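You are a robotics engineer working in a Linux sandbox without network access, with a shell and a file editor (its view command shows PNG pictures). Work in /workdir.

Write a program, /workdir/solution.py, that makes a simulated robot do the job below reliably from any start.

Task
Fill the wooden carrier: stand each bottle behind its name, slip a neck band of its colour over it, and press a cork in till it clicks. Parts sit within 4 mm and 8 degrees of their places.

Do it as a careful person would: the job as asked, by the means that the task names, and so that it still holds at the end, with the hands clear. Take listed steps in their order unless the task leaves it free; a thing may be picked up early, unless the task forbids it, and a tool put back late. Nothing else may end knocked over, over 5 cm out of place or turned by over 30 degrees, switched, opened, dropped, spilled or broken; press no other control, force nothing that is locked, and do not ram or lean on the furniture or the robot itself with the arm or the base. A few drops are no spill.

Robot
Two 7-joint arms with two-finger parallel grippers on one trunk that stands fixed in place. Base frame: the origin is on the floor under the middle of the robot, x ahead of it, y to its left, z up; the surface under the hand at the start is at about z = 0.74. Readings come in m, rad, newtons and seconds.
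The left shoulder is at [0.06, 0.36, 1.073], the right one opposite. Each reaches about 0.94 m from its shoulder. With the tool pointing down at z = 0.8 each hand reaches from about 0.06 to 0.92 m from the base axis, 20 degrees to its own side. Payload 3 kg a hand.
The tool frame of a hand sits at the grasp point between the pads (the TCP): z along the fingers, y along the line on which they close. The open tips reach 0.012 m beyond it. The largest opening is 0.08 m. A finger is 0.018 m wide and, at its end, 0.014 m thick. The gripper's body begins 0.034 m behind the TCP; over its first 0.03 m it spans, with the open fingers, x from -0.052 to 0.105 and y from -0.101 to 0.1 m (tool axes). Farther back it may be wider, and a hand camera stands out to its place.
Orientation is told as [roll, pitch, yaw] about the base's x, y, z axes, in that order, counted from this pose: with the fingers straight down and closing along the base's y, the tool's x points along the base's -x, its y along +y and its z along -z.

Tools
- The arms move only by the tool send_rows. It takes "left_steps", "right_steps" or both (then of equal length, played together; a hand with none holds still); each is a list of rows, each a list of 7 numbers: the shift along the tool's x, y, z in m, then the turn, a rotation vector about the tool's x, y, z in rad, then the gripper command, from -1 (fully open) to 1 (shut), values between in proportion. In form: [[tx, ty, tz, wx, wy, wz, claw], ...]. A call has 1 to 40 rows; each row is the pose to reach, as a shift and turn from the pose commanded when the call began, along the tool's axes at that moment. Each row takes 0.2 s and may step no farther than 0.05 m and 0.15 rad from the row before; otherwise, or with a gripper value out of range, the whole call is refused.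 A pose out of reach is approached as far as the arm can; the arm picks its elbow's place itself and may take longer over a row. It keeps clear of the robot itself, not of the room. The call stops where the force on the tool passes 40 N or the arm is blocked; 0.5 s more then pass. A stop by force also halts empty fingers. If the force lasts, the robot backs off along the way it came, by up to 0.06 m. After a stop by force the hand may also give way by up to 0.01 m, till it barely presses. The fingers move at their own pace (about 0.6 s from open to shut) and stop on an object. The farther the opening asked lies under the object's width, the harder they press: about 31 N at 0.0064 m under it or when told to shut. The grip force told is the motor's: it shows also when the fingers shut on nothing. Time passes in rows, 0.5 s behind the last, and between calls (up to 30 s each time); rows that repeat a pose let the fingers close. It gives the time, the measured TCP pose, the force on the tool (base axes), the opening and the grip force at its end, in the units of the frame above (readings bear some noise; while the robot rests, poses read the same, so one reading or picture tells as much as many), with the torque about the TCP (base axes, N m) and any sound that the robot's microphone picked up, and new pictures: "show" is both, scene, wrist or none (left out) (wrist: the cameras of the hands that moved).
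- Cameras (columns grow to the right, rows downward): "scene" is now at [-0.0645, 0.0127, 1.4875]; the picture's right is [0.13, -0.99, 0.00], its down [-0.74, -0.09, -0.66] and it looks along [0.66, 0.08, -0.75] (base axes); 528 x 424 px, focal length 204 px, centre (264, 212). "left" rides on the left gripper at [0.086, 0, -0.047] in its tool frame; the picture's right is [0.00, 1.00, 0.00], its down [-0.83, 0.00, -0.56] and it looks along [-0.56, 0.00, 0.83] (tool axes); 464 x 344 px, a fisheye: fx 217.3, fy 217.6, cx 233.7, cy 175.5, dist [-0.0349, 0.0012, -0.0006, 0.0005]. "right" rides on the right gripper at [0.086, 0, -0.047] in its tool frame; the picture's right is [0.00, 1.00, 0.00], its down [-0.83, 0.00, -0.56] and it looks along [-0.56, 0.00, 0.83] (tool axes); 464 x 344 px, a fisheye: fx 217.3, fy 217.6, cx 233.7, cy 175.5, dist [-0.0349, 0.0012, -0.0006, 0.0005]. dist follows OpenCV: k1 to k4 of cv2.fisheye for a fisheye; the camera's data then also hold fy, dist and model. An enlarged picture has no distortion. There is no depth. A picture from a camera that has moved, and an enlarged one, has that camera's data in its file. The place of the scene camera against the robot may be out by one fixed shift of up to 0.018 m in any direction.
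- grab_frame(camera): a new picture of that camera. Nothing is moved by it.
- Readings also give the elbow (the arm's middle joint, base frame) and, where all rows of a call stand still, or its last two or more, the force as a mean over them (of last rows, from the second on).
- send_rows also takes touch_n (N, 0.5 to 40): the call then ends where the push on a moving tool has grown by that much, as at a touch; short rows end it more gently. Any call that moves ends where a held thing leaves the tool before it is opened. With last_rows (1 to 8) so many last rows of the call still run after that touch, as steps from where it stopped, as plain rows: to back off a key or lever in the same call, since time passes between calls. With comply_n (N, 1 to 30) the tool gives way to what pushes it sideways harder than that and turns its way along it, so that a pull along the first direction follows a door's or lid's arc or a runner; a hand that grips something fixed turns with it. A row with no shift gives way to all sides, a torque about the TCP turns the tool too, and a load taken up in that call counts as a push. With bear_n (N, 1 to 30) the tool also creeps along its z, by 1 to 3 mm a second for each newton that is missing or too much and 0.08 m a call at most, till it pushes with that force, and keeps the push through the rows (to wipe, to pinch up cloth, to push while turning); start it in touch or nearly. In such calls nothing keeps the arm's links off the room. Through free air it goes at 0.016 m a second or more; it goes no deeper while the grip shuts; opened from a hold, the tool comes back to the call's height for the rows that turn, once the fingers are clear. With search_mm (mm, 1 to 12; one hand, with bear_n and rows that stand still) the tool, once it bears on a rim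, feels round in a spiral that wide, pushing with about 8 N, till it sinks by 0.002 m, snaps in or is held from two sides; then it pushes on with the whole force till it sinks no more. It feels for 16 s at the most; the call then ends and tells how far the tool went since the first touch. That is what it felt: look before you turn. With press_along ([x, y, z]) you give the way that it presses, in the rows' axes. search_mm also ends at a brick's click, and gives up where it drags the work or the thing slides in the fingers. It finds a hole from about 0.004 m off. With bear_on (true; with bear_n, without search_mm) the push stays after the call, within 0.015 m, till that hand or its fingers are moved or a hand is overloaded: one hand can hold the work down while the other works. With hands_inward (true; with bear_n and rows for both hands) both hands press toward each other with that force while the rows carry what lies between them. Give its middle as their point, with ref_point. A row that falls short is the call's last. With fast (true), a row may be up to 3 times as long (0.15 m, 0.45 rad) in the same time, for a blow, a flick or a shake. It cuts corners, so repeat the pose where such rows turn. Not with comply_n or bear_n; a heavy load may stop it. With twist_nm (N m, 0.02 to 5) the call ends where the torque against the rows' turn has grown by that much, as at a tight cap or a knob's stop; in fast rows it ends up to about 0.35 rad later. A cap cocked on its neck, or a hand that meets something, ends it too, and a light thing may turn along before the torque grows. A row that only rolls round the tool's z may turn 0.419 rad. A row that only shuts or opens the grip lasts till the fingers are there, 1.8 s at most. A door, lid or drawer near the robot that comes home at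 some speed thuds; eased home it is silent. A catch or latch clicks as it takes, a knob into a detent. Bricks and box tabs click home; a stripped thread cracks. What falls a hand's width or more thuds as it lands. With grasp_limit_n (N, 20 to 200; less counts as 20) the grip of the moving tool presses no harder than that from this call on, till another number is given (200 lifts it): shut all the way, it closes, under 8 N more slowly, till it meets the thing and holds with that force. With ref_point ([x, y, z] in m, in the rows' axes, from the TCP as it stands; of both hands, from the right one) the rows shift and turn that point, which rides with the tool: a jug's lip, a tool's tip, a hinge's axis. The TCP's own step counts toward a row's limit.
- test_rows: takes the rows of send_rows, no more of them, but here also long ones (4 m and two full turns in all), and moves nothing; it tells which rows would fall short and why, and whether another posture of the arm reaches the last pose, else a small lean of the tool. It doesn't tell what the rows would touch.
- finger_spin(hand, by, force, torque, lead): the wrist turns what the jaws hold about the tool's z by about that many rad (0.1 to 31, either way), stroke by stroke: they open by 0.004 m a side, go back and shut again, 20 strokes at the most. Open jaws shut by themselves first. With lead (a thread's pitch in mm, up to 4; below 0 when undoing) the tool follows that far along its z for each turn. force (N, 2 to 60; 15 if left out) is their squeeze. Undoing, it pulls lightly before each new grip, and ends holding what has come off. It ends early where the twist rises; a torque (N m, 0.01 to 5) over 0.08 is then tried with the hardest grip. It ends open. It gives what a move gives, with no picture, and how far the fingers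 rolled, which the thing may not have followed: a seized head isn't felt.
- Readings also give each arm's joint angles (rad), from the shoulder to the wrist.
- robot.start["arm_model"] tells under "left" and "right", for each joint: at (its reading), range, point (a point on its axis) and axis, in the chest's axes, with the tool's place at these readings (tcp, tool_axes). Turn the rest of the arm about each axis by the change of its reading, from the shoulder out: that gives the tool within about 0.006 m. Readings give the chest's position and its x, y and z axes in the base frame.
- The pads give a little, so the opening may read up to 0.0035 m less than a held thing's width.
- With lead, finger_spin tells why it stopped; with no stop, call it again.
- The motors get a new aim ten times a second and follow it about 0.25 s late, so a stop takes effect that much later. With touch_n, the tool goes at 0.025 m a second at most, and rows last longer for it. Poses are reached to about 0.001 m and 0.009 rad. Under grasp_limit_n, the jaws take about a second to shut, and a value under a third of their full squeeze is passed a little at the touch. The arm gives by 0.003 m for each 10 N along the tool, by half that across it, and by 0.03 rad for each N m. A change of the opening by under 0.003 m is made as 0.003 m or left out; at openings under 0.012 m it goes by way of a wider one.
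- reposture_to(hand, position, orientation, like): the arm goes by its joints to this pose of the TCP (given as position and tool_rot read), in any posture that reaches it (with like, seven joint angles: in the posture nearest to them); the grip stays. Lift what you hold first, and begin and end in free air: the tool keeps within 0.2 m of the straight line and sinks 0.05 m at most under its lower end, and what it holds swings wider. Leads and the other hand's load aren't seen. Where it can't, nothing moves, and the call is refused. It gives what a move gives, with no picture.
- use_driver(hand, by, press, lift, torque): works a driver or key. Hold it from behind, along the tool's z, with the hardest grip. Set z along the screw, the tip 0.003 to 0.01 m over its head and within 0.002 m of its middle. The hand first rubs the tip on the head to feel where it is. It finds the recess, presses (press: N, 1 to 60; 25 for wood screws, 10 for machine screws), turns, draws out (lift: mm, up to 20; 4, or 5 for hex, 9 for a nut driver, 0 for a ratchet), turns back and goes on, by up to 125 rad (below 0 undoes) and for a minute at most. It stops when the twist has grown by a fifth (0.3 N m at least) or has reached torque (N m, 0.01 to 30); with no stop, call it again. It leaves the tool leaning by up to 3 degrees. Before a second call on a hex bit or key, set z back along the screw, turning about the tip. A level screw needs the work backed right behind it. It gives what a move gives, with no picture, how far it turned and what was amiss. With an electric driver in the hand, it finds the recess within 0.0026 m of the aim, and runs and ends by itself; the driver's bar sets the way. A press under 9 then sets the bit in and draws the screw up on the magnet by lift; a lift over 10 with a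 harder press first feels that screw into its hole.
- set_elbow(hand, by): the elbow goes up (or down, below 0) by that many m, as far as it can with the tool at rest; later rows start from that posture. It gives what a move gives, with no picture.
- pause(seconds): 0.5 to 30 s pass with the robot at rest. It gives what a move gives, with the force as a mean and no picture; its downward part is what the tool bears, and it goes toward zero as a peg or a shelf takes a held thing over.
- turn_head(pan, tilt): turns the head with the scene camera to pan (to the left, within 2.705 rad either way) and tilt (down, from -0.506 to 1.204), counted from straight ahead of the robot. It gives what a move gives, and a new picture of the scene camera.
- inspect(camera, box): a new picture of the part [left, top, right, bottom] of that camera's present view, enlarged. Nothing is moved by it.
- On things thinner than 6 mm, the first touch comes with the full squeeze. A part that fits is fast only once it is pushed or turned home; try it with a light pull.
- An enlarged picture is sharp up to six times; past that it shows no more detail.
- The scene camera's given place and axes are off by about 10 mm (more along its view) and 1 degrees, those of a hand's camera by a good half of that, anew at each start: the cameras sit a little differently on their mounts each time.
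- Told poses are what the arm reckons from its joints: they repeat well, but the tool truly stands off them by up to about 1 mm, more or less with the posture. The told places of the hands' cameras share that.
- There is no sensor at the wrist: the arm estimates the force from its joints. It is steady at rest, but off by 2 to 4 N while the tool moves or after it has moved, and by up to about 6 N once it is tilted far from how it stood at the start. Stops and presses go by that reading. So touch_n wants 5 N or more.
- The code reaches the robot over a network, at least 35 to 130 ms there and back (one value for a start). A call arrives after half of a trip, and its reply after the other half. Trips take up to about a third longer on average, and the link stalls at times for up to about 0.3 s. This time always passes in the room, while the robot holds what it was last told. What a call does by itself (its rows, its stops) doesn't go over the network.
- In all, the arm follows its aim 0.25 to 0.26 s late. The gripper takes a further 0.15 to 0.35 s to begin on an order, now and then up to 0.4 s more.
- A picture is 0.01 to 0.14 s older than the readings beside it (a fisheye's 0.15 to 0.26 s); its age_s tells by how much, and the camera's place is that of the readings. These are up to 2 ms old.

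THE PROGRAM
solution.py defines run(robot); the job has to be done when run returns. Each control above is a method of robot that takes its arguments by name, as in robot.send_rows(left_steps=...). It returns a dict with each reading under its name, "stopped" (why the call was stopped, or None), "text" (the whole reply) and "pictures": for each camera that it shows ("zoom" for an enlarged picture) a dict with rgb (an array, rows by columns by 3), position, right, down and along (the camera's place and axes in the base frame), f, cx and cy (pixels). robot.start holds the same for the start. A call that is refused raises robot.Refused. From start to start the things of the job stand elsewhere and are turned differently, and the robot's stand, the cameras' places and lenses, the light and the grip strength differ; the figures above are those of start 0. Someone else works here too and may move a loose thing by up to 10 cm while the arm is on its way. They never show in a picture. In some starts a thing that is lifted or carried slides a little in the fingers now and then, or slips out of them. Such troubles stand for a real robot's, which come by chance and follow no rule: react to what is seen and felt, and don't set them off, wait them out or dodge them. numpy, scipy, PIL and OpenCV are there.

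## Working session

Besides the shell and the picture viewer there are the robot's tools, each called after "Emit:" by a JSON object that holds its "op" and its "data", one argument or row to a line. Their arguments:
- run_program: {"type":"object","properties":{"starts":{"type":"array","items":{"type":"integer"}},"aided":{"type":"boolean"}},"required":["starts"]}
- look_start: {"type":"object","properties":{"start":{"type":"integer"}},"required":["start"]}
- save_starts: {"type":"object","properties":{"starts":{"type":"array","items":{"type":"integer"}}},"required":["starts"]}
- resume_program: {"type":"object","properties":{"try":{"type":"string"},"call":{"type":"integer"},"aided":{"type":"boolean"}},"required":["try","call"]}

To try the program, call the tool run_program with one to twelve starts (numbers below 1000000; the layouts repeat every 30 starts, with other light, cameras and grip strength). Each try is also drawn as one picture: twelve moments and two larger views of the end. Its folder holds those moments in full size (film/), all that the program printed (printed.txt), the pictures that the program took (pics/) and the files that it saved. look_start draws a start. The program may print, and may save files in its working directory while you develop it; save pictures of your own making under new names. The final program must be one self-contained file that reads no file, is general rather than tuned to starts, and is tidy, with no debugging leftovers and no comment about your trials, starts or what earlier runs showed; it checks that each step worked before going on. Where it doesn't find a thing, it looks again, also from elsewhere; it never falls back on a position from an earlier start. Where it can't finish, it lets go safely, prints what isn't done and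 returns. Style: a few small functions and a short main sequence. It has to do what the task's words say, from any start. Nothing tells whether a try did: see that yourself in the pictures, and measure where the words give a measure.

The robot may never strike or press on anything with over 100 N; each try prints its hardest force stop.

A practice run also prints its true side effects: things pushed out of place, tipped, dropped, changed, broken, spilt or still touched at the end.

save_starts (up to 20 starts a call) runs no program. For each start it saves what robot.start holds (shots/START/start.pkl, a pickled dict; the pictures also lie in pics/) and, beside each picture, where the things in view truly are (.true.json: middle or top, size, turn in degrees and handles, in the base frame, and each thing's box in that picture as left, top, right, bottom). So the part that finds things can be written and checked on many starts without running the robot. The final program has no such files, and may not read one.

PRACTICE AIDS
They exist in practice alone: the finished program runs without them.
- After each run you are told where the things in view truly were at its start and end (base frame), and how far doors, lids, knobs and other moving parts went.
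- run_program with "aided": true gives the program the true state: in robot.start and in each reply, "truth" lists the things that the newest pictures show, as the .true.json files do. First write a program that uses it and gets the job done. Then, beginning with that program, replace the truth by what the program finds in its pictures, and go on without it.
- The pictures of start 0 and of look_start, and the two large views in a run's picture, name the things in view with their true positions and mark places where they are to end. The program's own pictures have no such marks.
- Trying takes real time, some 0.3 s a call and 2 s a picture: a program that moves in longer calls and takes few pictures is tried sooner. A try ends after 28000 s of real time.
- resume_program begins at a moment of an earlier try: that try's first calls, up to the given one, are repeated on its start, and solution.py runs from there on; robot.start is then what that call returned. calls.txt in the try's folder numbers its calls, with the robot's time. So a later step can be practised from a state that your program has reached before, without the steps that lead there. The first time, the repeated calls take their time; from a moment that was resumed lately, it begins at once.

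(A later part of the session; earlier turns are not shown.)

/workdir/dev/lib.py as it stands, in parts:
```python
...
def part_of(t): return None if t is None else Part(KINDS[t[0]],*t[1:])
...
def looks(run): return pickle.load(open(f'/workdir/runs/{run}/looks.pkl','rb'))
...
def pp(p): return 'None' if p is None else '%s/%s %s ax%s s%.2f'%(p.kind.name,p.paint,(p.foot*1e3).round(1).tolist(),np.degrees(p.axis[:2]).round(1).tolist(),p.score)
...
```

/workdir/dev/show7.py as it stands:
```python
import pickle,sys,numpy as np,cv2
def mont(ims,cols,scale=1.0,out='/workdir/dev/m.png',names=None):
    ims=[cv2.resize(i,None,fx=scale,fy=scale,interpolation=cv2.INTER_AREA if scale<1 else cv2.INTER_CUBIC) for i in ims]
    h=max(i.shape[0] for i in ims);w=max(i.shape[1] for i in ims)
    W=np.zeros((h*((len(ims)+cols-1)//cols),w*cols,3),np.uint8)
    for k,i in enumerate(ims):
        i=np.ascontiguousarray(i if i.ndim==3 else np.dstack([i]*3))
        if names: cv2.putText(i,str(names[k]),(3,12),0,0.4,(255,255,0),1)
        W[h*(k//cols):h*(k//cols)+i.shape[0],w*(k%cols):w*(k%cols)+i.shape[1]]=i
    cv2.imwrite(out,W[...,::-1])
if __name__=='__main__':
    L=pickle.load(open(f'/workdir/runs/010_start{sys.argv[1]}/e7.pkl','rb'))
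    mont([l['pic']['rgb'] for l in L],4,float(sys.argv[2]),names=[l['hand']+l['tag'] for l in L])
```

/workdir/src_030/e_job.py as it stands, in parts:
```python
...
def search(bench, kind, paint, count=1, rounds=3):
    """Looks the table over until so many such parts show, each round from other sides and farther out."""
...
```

```bash
cd /workdir && sed -n '467,500p;620,650p' runs/037_start102/log.txt | cut -c1-330; cat dev/v4.py
```

```text
 493.8 DROP cork [621.0, 28.5, 913.5]
 493.8 SETBACK emulated slip
 494.9  #287 r set_fingers 1 [621.0, 28.5, 913.5] tw3 tl0 F [-0.6, -0.7, -0.4] w 0.0161 q [0.5, 0.6, 0.1, 1.7, -0.1, 0.9, -0.0] 
 495.9  #288 r rise 2 [620.9, 28.0, 956.5] tw3 tl0 F [1.8, 0.2, -1.3] w 0.0161 q [0.5, 0.5, 0.1, 1.6, -0.1, 1.0, -0.0] 
 498.6  #289 r visit 11 [506.8, -51.5, 1023.8] tw0 tl-0 F [1.0, -0.7, -0.5] w 0.0161 q [0.5, 0.0, 0.1, 2.2, -0.0, 1.0, 0.0] 
 498.6  #290 look 108 ['visit', 'recover']
 498.6 === BRING cork (-0.5, -1)
 502.5  #291 r park 16 [380.5, -470.3, 1119.2] tw19 tl-0 F [1.3, -1.2, -0.5] w 0.0161 q [0.0, -0.7, -0.3, 2.6, -0.2, 1.3, -0.2] 
 507.9  #292 l visit 20 [593.3, 26.0, 998.3] tw36 tl0 F [-0.7, -0.3, -0.8] w 0.0 q [0.2, 0.3, 0.3, 1.8, -0.1, 1.0, 0.7] 
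 507.9  #293 look 109 ['visit', '<genexpr>']
 507.9 refine shows cork/cork foot[619.1, 30.0, 853.3] ax[-0.0, 0.0, 1.0] s0.19 d [-0.7, 1.8, -2.7]
 512.0  #294 l visit 17 [609.3, 51.9, 997.1] tw-36 tl0 F [-0.8, -1.6, -0.7] w 0.0 q [0.1, 0.3, 0.5, 1.8, -0.2, 1.0, -0.5] 
 512.0  #295 look 110 ['visit', '<genexpr>']
 512.0 refine shows cork/cork foot[619.8, 28.2, 855.8] ax[-0.0, 0.0, 1.0] s0.08 d [-0.0, 0.1, -0.2]
 512.0 plan (-0.5, -1) cost 1.41 right cork/cork foot[841.0, -134.0, 740.0] ax[0.0, 0.0, 1.0] s0.93 tw-1 tl12 True
 516.1  #296 l park 17 [379.7, 470.3, 1121.1] tw-19 tl0 F [1.0, -1.1, -1.5] w 0.0 q [-0.4, -0.7, 0.0, 2.6, 0.0, 1.3, -0.4] 
 522.5  #297 r visit 21 [778.0, -152.1, 971.1] tw-1 tl-4 F [1.6, 1.0, -1.0] w 0.0451 q [0.3, 0.8, -0.0, 1.1, 0.0, 1.3, 0.0] 
 522.5  #298 look 111 ['visit', 'confirm']
 522.5 plan (-0.5, -1) cost 0.72 right cork/cork foot[841.3, -134.3, 740.0] ax[0.0, 0.0, 1.0] s0.97 tw-1 tl12 True
 525.8  #299 r approach 13 [840.4, -133.6, 804.4] tw-1 tl12 F [0.4, 0.5, 0.1] w 0.0451 q [0.3, 1.1, -0.0, 1.0, 0.0, 0.8, 0.0] 
 525.8  #300 look 112 ['approach', 'take']
 525.8 seen cork/cork foot[841.6, -134.2, 740.0] ax[0.0, 0.0, 1.0] s0.97 d [0.3, 0.1, -0.0]
 528.6  #301 r grasp 11 [842.1, -134.5, 763.6] tw-1 tl12 F [1.3, 0.1, -0.1] w 0.0451 q [0.3, 1.2, -0.0, 1.0, 0.0, 0.7, 0.0] 
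 530.3  #302 r set_fingers 1 [842.0, -134.5, 763.7] tw-1 tl12 F [1.5, 0.1, -0.1] w 0.0286 q [0.3, 1.2, -0.0, 1.0, 0.0, 0.7, 0.0] 
 534.4  #303 r carry 18 [621.9, 30.2, 920.8] tw2 tl12 F [2.5, -0.1, 11.6] w 0.0284 q [0.5, 0.5, 0.1, 1.9, -0.1, 0.6, 0.0] 
 534.4 SETBACK the right arm fell short of its goal
 534.4 rest cost 5.0 cork/cork foot[5.3, -0.0, 23.0] ax[-12.0, 0.1, -1.0] s0.97 cork/cork foot[480.0, 30.0, 740.0] ax[0.0, 0.0, 1.0] s0.97
 537.8  #304 r carry 14 [477.8, 28.9, 796.5] tw2 tl12 F [0.4, 0.5, -0.6] w 0.0284 q [0.6, 0.5, 0.1, 2.3, -0.1, 0.2, 0.1] 
 537.8 SETBACK the right arm fell short of its goal
 537.8 rest cost 5.0 cork/cork foot[5.3, -0.0, 23.0] ax[-12.0, 0.1, -1.0] s0.97 cork/cork foot[480.0, 30.0, 740.0] ax[0.0, 0.0, 1.0] s0.97
 541.1  #305 r carry 14 [480.3, 30.6, 803.9] tw2 tl12 F [0.8, 0.1, -1.1] w 0.0284 q [0.6, 0.5, 0.1, 2.3, -0.2, 0.2, 0.1] 
 541.1  #306 look 113 ['measure_held', 'set_down']
 541.1 refine measure_held cork/cork foot[7.2, 0.4, 21.5] ax[-18.3, 0.0, -0.9] s0.98 d [1.9, 0.5, -1.5]
 541.1 rest cost 5.0 cork/cork foot[7.2, 0.4, 21.5] ax[-18.3, 0.0, -0.9] s0.98 cork/cork foot[480.0, 30.0, 740.0] ax[0.0, -0.0, 1.0] s0.98
 698.2 seen cork/cork foot[480.7, -20.3, 740.0] ax[0.0, -0.0, 1.0] s0.97 d [0.1, 0.1, -0.0]
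 700.9  #384 l grasp 10 [480.4, -20.2, 764.3] tw5 tl-0 F [-1.9, 0.5, 0.8] w 0.0451 q [0.3, 0.7, 0.4, 2.1, -0.5, 0.5, 0.4] 
 702.5  #385 l set_fingers 1 [480.4, -20.1, 764.3] tw5 tl-0 F [-1.8, 0.5, 0.8] w 0.0286 q [0.3, 0.6, 0.4, 2.1, -0.5, 0.5, 0.4] 
 706.0  #386 l carry 15 [621.3, 27.4, 918.7] tw1 tl0 F [1.3, -1.2, 8.1] w 0.0284 q [0.1, 0.5, 0.5, 1.8, -0.3, 0.9, 0.2] 
 706.0  #387 look 135 ['measure_carrier', 'line_up']
 706.0 track [0.6, 0.5, -0.6] 0.59
 706.0 refine line_up bottle/green foot[620.4, 28.7, 751.0] ax[-0.0, 0.0, 1.0] s0.00 d [-0.0, 0.0, -0.0]
 706.0  #388 look 136 ['measure_held', 'line_up']
 706.0 refine measure_held cork/cork foot[6.6, 0.5, 21.1] ax[-24.0, 0.2, -0.9] s1.00 d [6.9, 0.5, -3.2]
 709.0  #389 l carry 11 [617.9, 28.6, 917.4] tw0 tl25 F [1.9, -1.0, 16.1] w 0.0284 q [0.2, 0.4, 0.3, 2.1, -0.5, 0.2, 0.4] 
 709.0 SETBACK the left arm fell short of its goal
 709.0 rest cost 5.0 cork/cork foot[6.6, 0.5, 21.1] ax[-24.0, 0.2, -0.9] s1.00 cork/cork foot[480.0, -20.0, 740.0] ax[0.0, -0.0, 1.0] s1.00
 712.4  #390 l carry 14 [474.5, -16.7, 792.3] tw-3 tl24 F [-0.7, -0.7, -1.0] w 0.0284 q [0.7, 0.6, -0.1, 2.3, -0.7, -0.2, 0.6] 
 712.4 SETBACK the left arm fell short of its goal
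 712.4 rest cost 5.0 cork/cork foot[6.6, 0.5, 21.1] ax[-24.0, 0.2, -0.9] s1.00 cork/cork foot[470.0, -20.0, 740.0] ax[0.0, -0.0, 1.0] s1.00
 715.8  #391 l carry 14 [467.6, -18.2, 801.4] tw-2 tl25 F [-0.9, -2.2, -1.9] w 0.0284 q [0.8, 0.5, -0.2, 2.3, -0.8, -0.2, 0.7] 
 715.8  #392 look 137 ['measure_held', 'set_down']
 715.8 refine measure_held NOFIT s0.00 d [0.0, 0.0, 0.0]
 718.9  #393 l set_down 11 [468.2, -18.6, 760.7] tw-2 tl25 F [-0.5, -1.4, 1.0] w 0.0284 q [0.9, 0.7, -0.3, 2.3, -0.8, -0.3, 0.8] TOUCH
 720.0  #394 l set_fingers 1 [468.1, -18.6, 760.6] tw-2 tl25 F [-0.3, -1.6, 0.2] w 0.0453 q [0.9, 0.7, -0.3, 2.3, -0.8, -0.3, 0.8] 
 721.6  #395 l rise 5 [467.3, -18.6, 800.5] tw-2 tl25 F [0.1, -0.8, -1.0] w 0.0453 q [0.8, 0.5, -0.2, 2.3, -0.9, -0.2, 0.8] 
 722.3  #396 l set_fingers 1 [467.3, -18.6, 800.5] tw-2 tl25 F [0.1, -0.9, -1.0] w 0.0453 q [0.8, 0.5, -0.2, 2.3, -0.9, -0.2, 0.8] 
 723.8  #397 l rise 4 [467.4, -18.2, 956.3] tw-2 tl25 F [-0.6, -1.5, 0.2] w 0.0453 q [-0.1, 0.1, 0.8, 2.5, -0.3, 0.2, 0.2] 
 723.8 === BRING cork (-0.5, -1)
 727.7  #398 l visit 17 [593.9, 26.3, 998.4] tw36 tl0 F [-1.4, -0.6, -0.6] w 0.0453 q [0.0, 0.4, 0.6, 1.8, -0.2, 1.0, 0.8] 
 727.7  #399 look 138 ['visit', '<genexpr>']
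 727.7 refine shows cork/cork foot[619.8, 30.8, 854.2] ax[-0.0, 0.0, 1.0] s0.43 d [-0.7, 2.1, -1.8]
 730.7  #400 l press 9 [620.0, 28.5, 935.8] tw1 tl-0 F [-0.4, 0.2, -0.6] w 0.0 q [-0.0, 0.5, 0.6, 1.8, -0.4, 0.9, 0.3] 
 732.9  #401 l press 8 [621.1, 28.2, 910.9] tw0 tl0 F [0.9, -0.1, 1.4] w 0.0 q [0.0, 0.6, 0.6, 1.8, -0.4, 0.9, 0.3] TOUCH
 734.7  #402 l press 15 [622.0, 28.0, 910.9] tw0 tl1 F [-0.1, -1.4, 0.7] w 0.0 q [0.0, 0.6, 0.6, 1.8, -0.4, 0.9, 0.3] TOUCH
 736.8  #403 l press 15 [622.2, 28.4, 910.8] tw1 tl0 F [1.7, -2.8, 3.7] w 0.0 q [0.0, 0.6, 0.6, 1.8, -0.4, 0.9, 0.3] TOUCH
from lib import *
# usage: run:idx ...
ims=[];names=[]
for a in sys.argv[3:]:
    run,idx=a.split(':'); L=looks(run)
    for i in map(int,idx.split(',')):
        l=L[i]; v=view_of(l); im=v.picture['rgb'].copy()
        if l['who'][0] in('visit','take','approach'):
            for p in find_parts(v,(),lambda p:[TABLE]): draw(v,p,im)
        ims.append(im); names.append('%s:%d %s'%(run,i,l['who'][0]))
mont(ims,int(sys.argv[1]),float(sys.argv[2]),names=names)
```

```bash
cd /workdir/dev && python3 v4.py 4 0.8 037_start102:108,109,110,135,138 037_start103:118,119,120; grep -A14 "DROP cork" ../runs/037_start103/log.txt | cut -c1-120;  grep -A22 "DROP cork" ../runs/037_start104/log.txt | cut -c1-150; grep -n "plan" ../runs/037_start104/log.txt | tail -5
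```

```text
 551.1 DROP cork [788.9, 120.5, 935.9]
 551.1 SETBACK emulated slip
 552.3  #286 l set_fingers 1 [788.9, 120.5, 935.9] tw-19 tl-0 F [-0.9, -0.4, 2.4] w 0.0158 q [0.1, 0.9, 0.4, 1.1, -0.3, 
 553.1  #287 l rise 1 [788.7, 120.9, 955.7] tw-19 tl-0 F [-0.6, -1.3, 0.1] w 0.0158 q [0.1, 0.9, 0.4, 1.1, -0.3, 1.2, -0
 556.0  #288 l visit 11 [656.6, 163.4, 1024.7] tw0 tl-0 F [-1.3, 0.4, 1.2] w 0.0158 q [-0.0, 0.3, 0.4, 1.8, -0.1, 1.1, 0
 556.0  #289 look 104 ['visit', 'recover']
 556.0 === BRING cork (0.5, 1)
 559.2  #290 l visit 12 [765.0, 112.0, 997.6] tw36 tl0 F [0.5, 0.5, 0.5] w 0.0158 q [0.2, 0.7, 0.2, 1.2, -0.2, 1.2, 0.7]
 559.2  #291 look 105 ['visit', '<genexpr>']
 559.2 refine shows cork/cork foot[789.8, 119.5, 856.0] ax[-0.0, 0.0, 1.0] s0.00 d [-0.0, 0.0, -0.0]
 563.4  #292 l visit 17 [773.4, 140.6, 997.4] tw-36 tl0 F [-1.9, -0.1, 1.1] w 0.0158 q [0.0, 0.8, 0.4, 1.2, -0.3, 1.2, -
 563.4  #293 look 106 ['visit', '<genexpr>']
 563.4 refine shows cork/cork foot[789.8, 119.4, 856.1] ax[-0.0, -0.0, 1.0] s0.02 d [-0.0, -0.1, 0.1]
 563.4 plan (0.5, 1) cost 0.12 left cork/cork foot[501.2, 140.8, 740.0] ax[-0.0, -0.0, 1.0] s0.93 tw-4 tl-0 True
 567.8  #294 l visit 16 [444.0, 174.0, 971.0] tw-4 tl-5 F [-0.3, 0.0, -0.5] w 0.0449 q [-0.1, -0.2, 0.5, 2.5, 0.1, 0.9, 
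 497.0 DROP cork [637.4, 123.7, 935.6]
 497.0 SETBACK emulated slip
 498.2  #274 l set_fingers 1 [637.4, 123.7, 935.6] tw4 tl-0 F [-0.2, 1.2, -1.0] w 0.016 q [-0.3, 0.5, 0.8, 1.9, -0.5, 0.9, 0.4] 
 499.0  #275 l rise 1 [637.7, 124.2, 956.6] tw4 tl-0 F [-0.1, 1.5, -2.1] w 0.016 q [-0.4, 0.5, 0.8, 1.9, -0.4, 1.0, 0.4] 
 501.8  #276 l visit 11 [508.9, 175.9, 1023.7] tw0 tl-0 F [-0.8, 0.8, -1.6] w 0.016 q [-0.6, -0.2, 1.0, 2.3, 0.2, 0.9, -0.2] 
 501.8  #277 look 103 ['visit', 'recover']
 501.8 === BRING cork (-0.5, -1)
 505.2  #278 l visit 12 [575.5, 130.5, 997.9] tw36 tl0 F [-1.2, 1.8, -0.7] w 0.016 q [-0.6, 0.3, 1.1, 2.1, -0.3, 0.9, 0.8] 
 505.2  #279 look 104 ['visit', '<genexpr>']
 505.2 refine shows cork/cork foot[601.1, 135.9, 856.0] ax[-0.0, 0.0, 1.0] s0.02 d [-0.0, 0.0, -0.0]
 509.4  #280 l visit 17 [586.8, 158.3, 997.1] tw-36 tl0 F [-0.4, 1.1, -0.4] w 0.016 q [-0.8, 0.4, 1.3, 2.1, -0.5, 1.0, -0.3] 
 509.4  #281 look 105 ['visit', '<genexpr>']
 509.4 refine shows cork/cork foot[601.2, 135.9, 856.1] ax[0.0, -0.0, 1.0] s0.06 d [0.0, -0.0, 0.1]
 509.4 plan (-0.5, -1) cost 0.33 left cork/cork foot[830.0, 208.6, 740.0] ax[0.0, 0.0, 1.0] s0.96 tw4 tl6 True
 513.7  #282 l visit 15 [763.5, 217.3, 969.4] tw4 tl-5 F [-1.0, 1.3, -1.0] w 0.045 q [-0.3, 0.8, 0.8, 1.3, -0.5, 1.3, 0.3] 
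 513.7  #283 look 106 ['visit', 'confirm']
 513.7 plan (-0.5, -1) cost 0.33 left cork/cork foot[829.6, 208.8, 740.0] ax[0.0, -0.0, 1.0] s0.96 tw4 tl6 True
 517.0  #284 l approach 12 [830.0, 210.0, 804.3] tw4 tl6 F [-1.7, 1.7, -1.4] w 0.045 q [-0.2, 1.2, 0.6, 1.1, -0.7, 1.0, 0.4] 
 517.0  #285 look 107 ['approach', 'take']
 517.0 seen cork/cork foot[829.6, 208.9, 740.0] ax[0.0, -0.0, 1.0] s0.98 d [-0.0, 0.2, -0.0]
 520.0  #286 l grasp 11 [828.9, 208.7, 764.6] tw3 tl6 F [0.4, 1.8, -1.4] w 0.045 q [-0.2, 1.2, 0.6, 1.1, -0.7, 0.9, 0.3] 
 521.7  #287 l set_fingers 1 [828.9, 209.0, 764.6] tw3 tl6 F [0.4, 1.6, -1.4] w 0.0284 q [-0.2, 1.2, 0.6, 1.1, -0.7, 0.9, 0.3] 
 525.8  #288 l carry 17 [601.7, 135.4, 914.4] tw0 tl6 F [0.8, 2.1, -1.1] w 0.0284 q [-0.5, 0.5, 1.0, 2.1, -0.6, 0.7, 0.4] 
733: 849.7 plan (-0.5, 1) cost inf None None None False
744: 861.0 plan (-0.5, 1) cost inf None None None False
755: 873.5 plan (-0.5, 1) cost inf None None None False
766: 891.0 plan (-0.5, 1) cost inf None None None False
775: 900.0 plan (-0.5, 1) cost inf None None None False
```

View /workdir/dev/m.png

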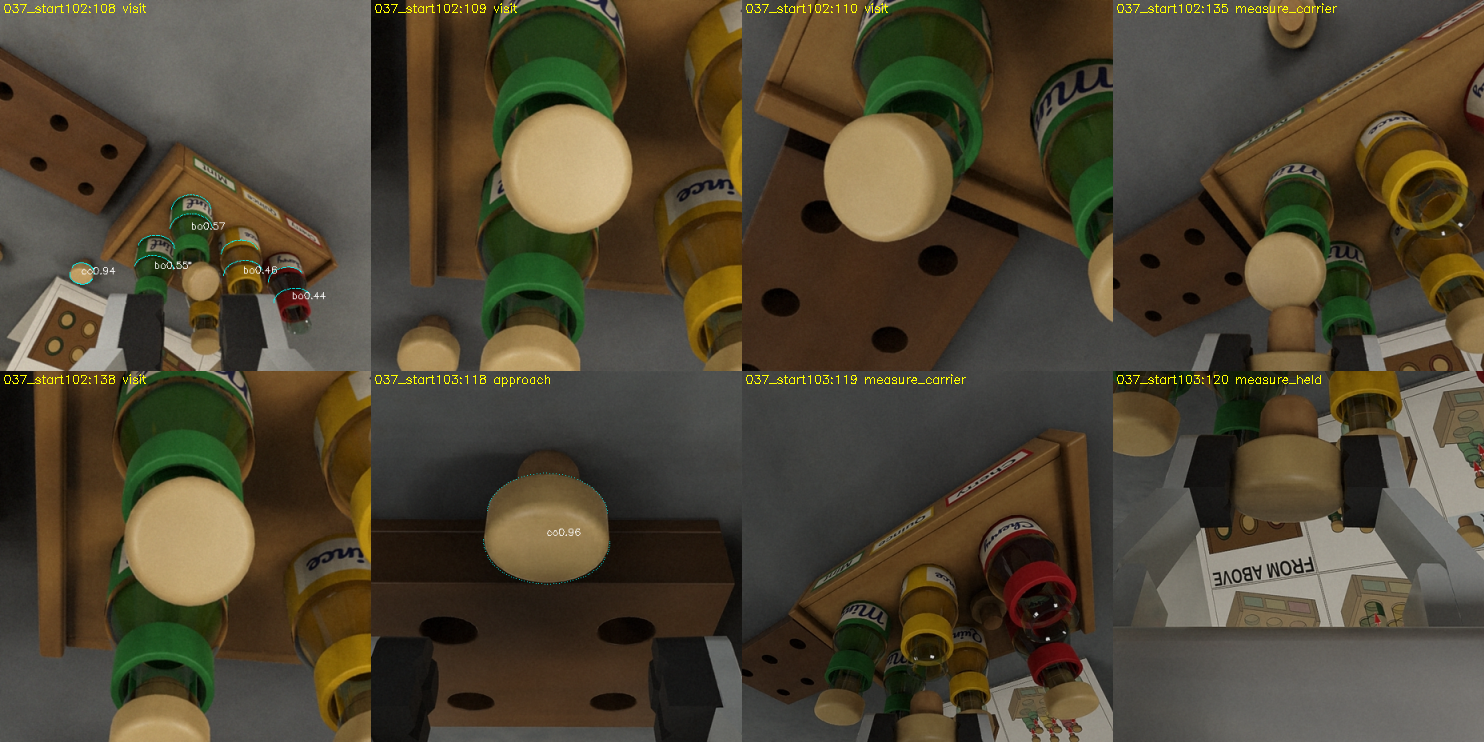

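```bash
cd /workdir/dev && python3 - <<'E'
from lib import *
L=looks('037_start104')
for l in L[-8:]: print(l['n'],l['who'],[pp(part_of(t)) for t in l['state']['loose']], np.round(l['state']['carrier'],3), np.round(l['state']['rack'],3))
print(len(L))
E
python3 v4.py 4 0.8 037_start104:103,-1,-2,-3; grep -B12 -A6 "left the tool" ../runs/037_start106/log.txt | cut -c1-200 | head -40
```

```text
484 ['visit', 'search', 'bring'] [] [0.632 0.207 0.043] [ 0.648 -0.028 -0.017]
486 ['visit', 'search', 'bring'] [] [0.632 0.207 0.043] [ 0.648 -0.028 -0.017]
488 ['visit', 'search', 'bring'] ['cork/cork [629.8, 114.9, 787.0] ax[-0.0, -0.0] s0.51'] [0.632 0.207 0.043] [ 0.648 -0.028 -0.017]
492 ['visit', 'search', 'bring'] [] [0.632 0.207 0.043] [ 0.648 -0.028 -0.017]
494 ['visit', 'search', 'bring'] ['cork/cork [629.7, 115.1, 787.0] ax[-0.0, -0.0] s0.48'] [0.632 0.207 0.043] [ 0.648 -0.028 -0.017]
496 ['visit', 'search', 'bring'] ['cork/cork [629.7, 115.1, 787.0] ax[-0.0, -0.0] s0.48'] [0.632 0.207 0.043] [ 0.648 -0.028 -0.017]
500 ['visit', 'search', 'bring'] [] [0.632 0.207 0.043] [ 0.648 -0.028 -0.017]
502 ['visit', 'search', 'bring'] [] [0.632 0.207 0.043] [ 0.648 -0.028 -0.017]
183
 763.6  #408 l park 16 [381.6, 471.1, 1121.8] tw-19 tl-0 F [0.4, -1.6, 1.8] w 0.0 q [-0.5, -0.7, 0.1, 2.6, 0.1, 1.3, -0.4] 
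 770.3  #409 r visit 22 [774.6, -62.5, 972.2] tw-23 tl-4 F [0.2, 1.2, -1.3] w 0.0451 q [0.3, 1.0, 0.2, 0.8, -0.1, 1.4, 0.4] 
 770.3  #410 look 157 ['visit', 'confirm']
 775.0  #411 r visit 19 [816.6, -134.1, 970.9] tw69 tl-5 F [3.2, 1.9, -0.3] w 0.0451 q [0.2, 1.1, 0.3, 0.7, -0.3, 1.5, -1.1] 
 775.0  #412 look 158 ['visit', 'confirm']
 775.0 plan (-0.5, 0) cost 8.28 right cork/cork foot[862.0, -54.3, 746.7] ax[-49.0, -18.2, 0.4] s0.96 tw-1 tl18 False
 780.3  #413 r approach 22 [843.5, -61.3, 796.7] tw-0 tl18 F [1.0, 1.4, -0.5] w 0.0451 q [0.3, 1.2, 0.2, 0.9, -0.3, 0.7, 0.1] 
 780.3  #414 look 159 ['approach', 'take']
 780.3 seen cork/cork foot[862.5, -54.7, 746.7] ax[-49.0, -18.2, 0.4] s0.91 d [0.6, -0.5, -0.0]
 783.0  #415 r grasp 10 [843.8, -62.2, 756.8] tw-0 tl18 F [2.0, 1.0, 1.0] w 0.0451 q [0.3, 1.3, 0.2, 0.8, -0.3, 0.7, 0.1] 
 784.2  #416 r set_fingers 1 [843.9, -62.3, 756.9] tw-0 tl18 F [2.0, 1.0, 1.0] w 0.0283 q [0.3, 1.3, 0.2, 0.8, -0.3, 0.7, 0.1] 
 784.2 rest cost 5.6 cork/cork foot[-16.0, -0.0, 15.8] ax[42.5, 0.1, -0.7] s0.91 cork/cork foot[530.0, -60.0, 740.0] ax[-0.0, 0.0, 1.0] s0.91
 791.3  #417 r carry 38 [529.0, -58.1, 901.4] tw94 tl-48 F [-0.8, 3.9, -0.1] w 0.0 q [0.4, 0.4, 0.4, 2.1, -1.1, 1.2, -0.7] stopped in row 33 (right hand): the held thing left the tool; the commanded p
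 791.3 SETBACK stopped in row 33 (right hand): the held thing left the tool; the commanded pose is now the measured one
 792.5  #418 r set_fingers 1 [529.3, -58.4, 900.9] tw94 tl-48 F [0.1, 1.1, 0.5] w 0.016 q [0.4, 0.4, 0.4, 2.1, -1.1, 1.2, -0.7] 
 793.5  #419 r rise 2 [529.1, -58.0, 957.5] tw94 tl-48 F [2.0, 2.2, -0.4] w 0.016 q [0.4, 0.3, 0.4, 2.1, -1.0, 1.2, -0.8] 
 799.5  #420 r visit 27 [412.5, -132.7, 1022.9] tw-0 tl0 F [2.0, 2.6, 1.4] w 0.016 q [0.2, -0.3, 0.3, 2.6, 0.1, 0.9, -0.1] 
 799.5  #421 look 160 ['visit', 'recover']
 799.5 === BRING cork (-0.5, 0)
 802.9  #422 r park 13 [378.9, -470.2, 1119.0] tw19 tl-0 F [1.9, 2.2, 0.3] w 0.016 q [-0.2, -0.7, -0.1, 2.6, -0.1, 1.3, -0.3] 
```

View /workdir/dev/m.png

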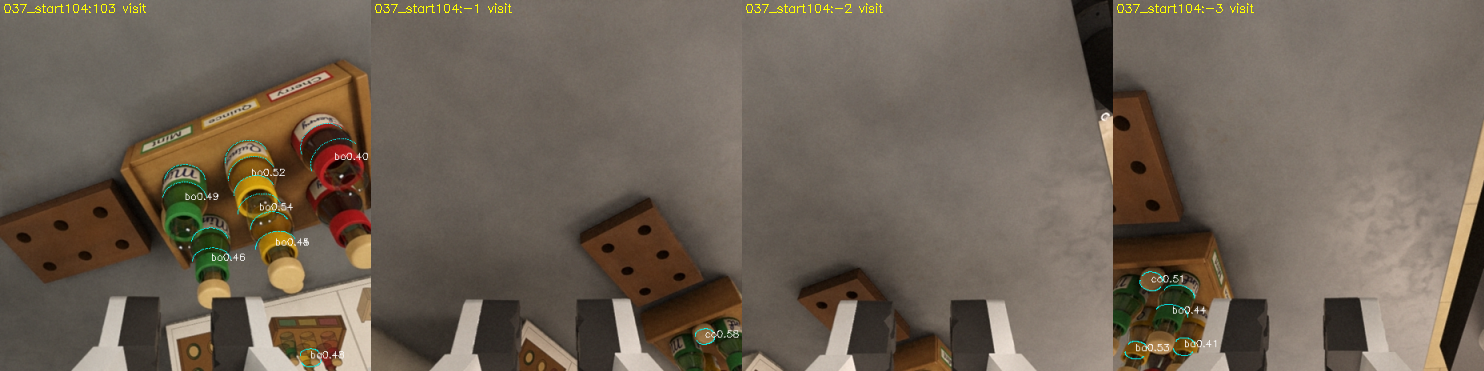

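```bash
cd /workdir && python3 - <<'E'
import glob,re
n=0
for f in sorted(glob.glob('runs/0[123]*_start*/log.txt')):
    if int(f.split('/')[1][:3])<14: continue
    n+=1
    L=open(f).read().split('\n')
    for i,l in enumerate(L):
        if 'left the tool' in l and 'SETBACK' not in l:
            g=[x for x in L[:i] if 'set_fingers' in x][-1]; k=[x for x in L[:i] if ' seen ' in x][-1]
            print(f.split('/')[1],k.split()[2],'grasp',g.split()[0],re.search(r'\[.*?\] tw\S+ tl\S+',g)[0],'->',' '.join(l.split()[:5]),re.search(r'\[.*?\]',l)[0],re.search(r'row \d+',l)[0])
print(n)
E
```

```text
022_start34 cork/cork grasp 127.0 [844.0, 131.9, 764.2] tw-179 tl-12 -> 129.1 #57 l carry 36 [824.6, 127.7, 936.1] row 8
022_start39 cork/cork grasp 558.0 [570.6, -190.1, 756.7] tw51 tl18 -> 566.2 #311 l carry 40 [499.3, -180.8, 803.4] row 39
024_start39 cork/cork grasp 444.4 [529.5, 381.1, 764.4] tw-3 tl-0 -> 446.9 #247 l carry 18 [612.2, 257.6, 935.8] row 10
026_start47 cork/cork grasp 563.5 [673.6, 131.0, 901.9] tw-2 tl3 -> 573.1 #323 l carry 16 [471.0, 140.3, 932.7] row 9
029_start66 cork/cork grasp 607.6 [399.5, 204.2, 756.8] tw-26 tl18 -> 612.1 #334 r carry 21 [400.2, 200.1, 937.0] row 20
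029_start70 cork/cork grasp 841.7 [456.3, 323.1, 763.5] tw-3 tl-0 -> 844.1 #447 l carry 19 [534.2, 245.3, 936.3] row 10
029_start70 cork/cork grasp 885.7 [445.8, 276.3, 761.9] tw13 tl6 -> 895.8 #467 l carry 13 [475.6, 279.9, 932.8] row 7
037_start106 cork/cork grasp 784.2 [843.9, -62.3, 756.9] tw-0 tl18 -> 791.3 #417 r carry 38 [529.0, -58.1, 901.4] row 33
98
```

```bash
cd /workdir && python3 -c "
import json
d=json.load(open('shots/0/pics/000_left.true.json'))
print(json.dumps(d)[:1500])
"; ls start0/pics pics | head -30; ls runs | head -8; ls runs/001_start0/pics 2>/dev/null | head -30
```

```text
{"time_s": 0.0, "things": [{"name": "wooden carrier", "centre": [0.732, 0.094, 0.767], "size": [0.236, 0.156, 0.055], "yaw": -85.0, "tilt": 0, "foot_top_z": [0.74, 0.795], "box": [69, 105, 198, 201]}, {"name": "cherry cordial bottle", "centre": [0.705, 0.353, 0.8], "size": [0.044, 0.044, 0.121], "yaw": -68.0, "tilt": 0, "foot_top_z": [0.74, 0.861], "box": [255, 125, 285, 176]}, {"name": "neck band", "centre": [0.601, -0.054, 0.748], "size": [0.034, 0.034, 0.016], "yaw": -67.0, "tilt": 0, "foot_top_z": [0.74, 0.756], "box": [59, 89, 78, 110]}, {"name": "cherry cordial bottle", "centre": [0.568, 0.274, 0.8], "size": [0.044, 0.044, 0.121], "yaw": -106.0, "tilt": 0, "foot_top_z": [0.74, 0.861], "box": [201, 47, 236, 80]}, {"name": "neck band", "centre": [0.551, 0.127, 0.748], "size": [0.034, 0.034, 0.016], "yaw": -6.0, "tilt": 0, "foot_top_z": [0.74, 0.756], "box": [124, 48, 148, 71]}, {"name": "quince cordial bottle", "centre": [0.866, 0.32, 0.8], "size": [0.044, 0.044, 0.121], "yaw": -58.0, "tilt": 0, "foot_top_z": [0.74, 0.861], "box": [235, 196, 258, 247]}, {"name": "neck band", "centre": [0.528, 0.075, 0.748], "size": [0.034, 0.034, 0.016], "yaw": -86.0, "tilt": 0, "foot_top_z":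 [0.74, 0.756], "box": [98, 40, 124, 65]}, {"name": "quince cordial bottle", "centre": [0.713, 0.269, 0.8], "size": [0.044, 0.044, 0.121], "yaw": -79.0, "tilt": 0, "foot_top_z": [0.74, 0.861], "box": [204, 128, 232, 182]}, {"name": "neck band", "centre": [0.49, -0.105, 0.748], "size": [0.034, 0.034, 0
pics:

start0/pics:
000_left.json
000_left.png
000_right.json
000_right.png
000_scene.json
000_scene.png
002_start1
003_start0
004_start0
005_start0
006_start0
007_start0
008_start0
009_start0
```

View /workdir/start0/pics/000_left.png

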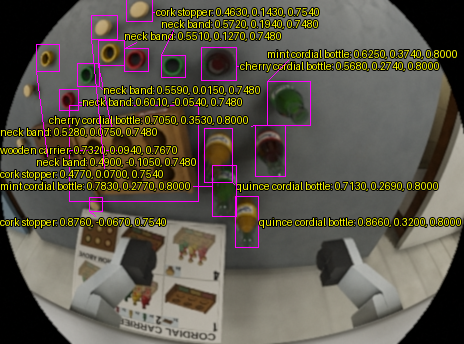

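```bash
cd /workdir/dev && python3 - <<'E'
from lib import *
# pictures in which the card is large: in-hand views with tilt
L=looks('030_start97'); out=[]
st=pickle.load(open('/workdir/shots/14/start.pkl','rb'))['pictures']['left']['rgb']
a=cv2.resize(st[150:344,60:330][::-1,::-1],None,fx=3.2,fy=3.2,interpolation=cv2.INTER_CUBIC)
cv2.imwrite('m.png',a[...,::-1])
E
ls ../runs/002_start1/pics ../runs/003_start0/pics ../runs/004_start0/pics | head -60; ls *.png | head -30
```

```text
../runs/002_start1/pics:
000_left.json
000_left.png
000_right.json
000_right.png
000_scene.json
000_scene.png

../runs/003_start0/pics:
000_left.json
000_left.png
000_right.json
000_right.png
000_scene.json
000_scene.png
001_zoom.json
001_zoom.png
002_zoom.json
002_zoom.png
003_zoom.json
003_zoom.png
004_zoom.json
004_zoom.png
005_zoom.json
005_zoom.png
006_zoom.json
006_zoom.png
007_zoom.json
007_zoom.png
008_zoom.json
008_zoom.png
009_zoom.json
009_zoom.png

../runs/004_start0/pics:
000_left.json
000_left.png
000_right.json
000_right.png
000_scene.json
000_scene.png
003_zoom.json
003_zoom.png
006_zoom.json
006_zoom.png
008_zoom.json
008_zoom.png
010_zoom.json
010_zoom.png
013_zoom.json
013_zoom.png
015_zoom.json
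015_zoom.png
017_zoom.json
017_zoom.png
021_zoom.json
021_zoom.png
022_zoom.json
022_zoom.png
023_zoom.json
m.png
m1.png
```

View /workdir/dev/m.png

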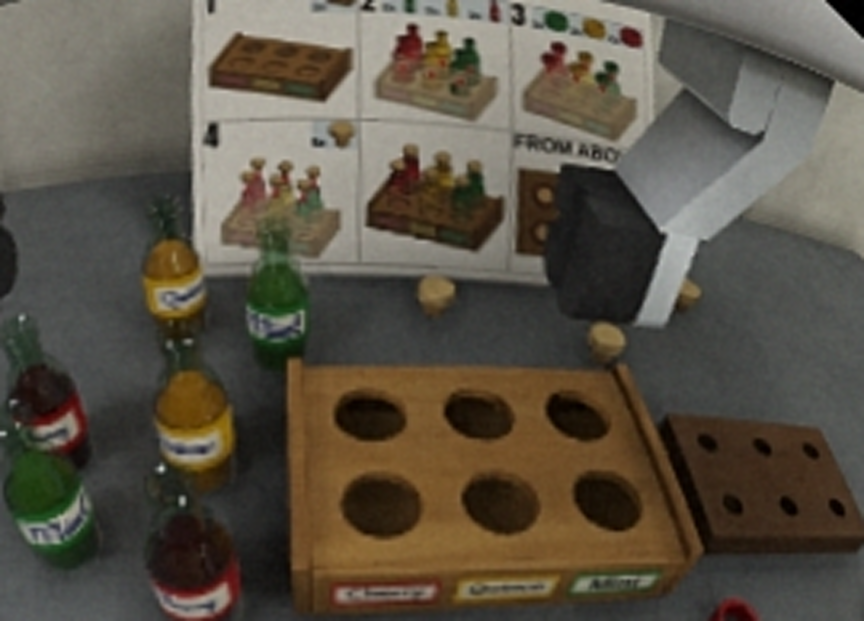

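```bash
cd /workdir/dev && python3 - <<'E'
from lib import *
R=[]
for d in glob.glob('/workdir/shots/*'):
    s=int(d.split('/')[-1]); st=pickle.load(open(d+'/start.pkl','rb'))
    R.append((s,np.array(st['left_position']),np.array(st['right_position']),st['left_joint angles'],st['right_joint angles'],st['left_tool_rot'],st['right_tool_rot'],st['chest position']))
A=np.array([np.r_[r[1],r[2],r[5],r[6],r[7]] for r in R]); print(A.min(0)); print(A.max(0))
for r in R:
    if abs(r[1][1])>0.42 or abs(r[2][1])>0.42 or min(r[1][2],r[2][2])<0.99 or r[1][1]-r[2][1]<0.3: print(r[:5])
E
grep -l "" ../runs/*_start8/log.txt; head -3 ../runs/*_start8/log.txt | cut -c1-200
```

```text
[ 0.3184  0.1238  0.9939  0.4063 -0.3717  0.9935 -0.005  -0.002  -0.004  -0.002  -0.006  -0.002  -0.0002 -0.0002  1.0727]
[ 0.6715  0.7462  1.1001  0.6896 -0.0368  1.1026  0.004   0.002   0.005   0.002   0.004   0.003   0.0003  0.0003  1.0733]
(8, array([0.4384, 0.7462, 0.9942]), array([ 0.4999, -0.1717,  1.0703]), [-0.798, 0.07, 0.002, 2.192, -0.002, 0.88, -0.792], [0.293, -0.204, 0.106, 2.302, 0.024, 1.042, 0.384])
(313, array([0.375 , 0.6377, 1.0071]), array([ 0.5909, -0.2777,  1.0852]), [-0.735, -0.298, 0.012, 2.573, 0.003, 0.867, -0.726], [0.094, -0.04, 0.059, 2.08, 0.002, 1.103, 0.152])
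(344, array([0.3184, 0.6908, 1.04  ]), array([ 0.5729, -0.125 ,  1.0856]), [-0.911, -0.349, 0.003, 2.527, 0.002, 0.963, -0.909], [0.356, 0.04, 0.075, 1.981, -0.003, 1.122, 0.433])
(392, array([0.4928, 0.4401, 1.0059]), array([ 0.4822, -0.0551,  1.0039]), [-0.213, -0.236, 0.03, 2.513, 0.009, 0.866, -0.192], [0.552, 0.002, 0.073, 2.251, 0.0, 0.89, 0.627])grep: ../runs/*_start8/log.txt: No such file or directory
head: cannot open '../runs/*_start8/log.txt' for reading: No such file or directory
```

```bash
cd /workdir; ls; ls dev src; cat dev/build.sh; dev/build.sh final; wc solution.py; python3 -c "import ast;ast.parse(open('solution.py').read())"
```

```text
__pycache__
dev
pics
runs
shots
solution.py
src
src_018
src_021
src_026
src_030
start0
dev:
_drop.py
_e.py
_extra.py
_off.py
_reach.py
a1.py
ba1.py
base.py
build.sh
c7.py
c8.py
c9.py
cal1.pkl
cal11.pkl
cal13.pkl
cal14.pkl
cal2.pkl
cal5.pkl
cal7.pkl
cal8.pkl
e1.py
e10.py
e11.py
e2.py
e3.py
e4.py
e5.py
e6.py
e7.py
e8.py
e9.py
ed.py
fit1.py
geo.py
geo2.py
h1.py
hook.py
layouts.pkl
lib.py
m.png
m1.png
map.py
meas.py
mont.py
o1.txt
o2.txt
only_survey.py
p1.py
p2.py
p3.py
p4.py
r1.py
restore.py
show7.py
sum.py
summ.py
t1.py
t10.py
t11.py
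t12.py
t13.py
t14.py
t2.py
t3.py
t4.py
t5.py
t6.py
t7.py
t8.py
t9.py
v1.py
v10.py
v11.py
v2.py
v3.py
v4.py
v5.py
v6.py
v7.py
v8.py
v9.py

src:
a_model.py
b_vision.py
c_arm.py
d_plan.py
e_job.py
#!/bin/bash
cd /workdir; cat src/[a-e]_*.py > solution.py
[ "$1" = final ] || cat dev/hook.py >> solution.py
[ -n "$2" ] && cat $2 >> solution.py
python3 -m py_compile solution.py && wc -l solution.py
1341 solution.py
 1341  7840 63308 solution.py
```

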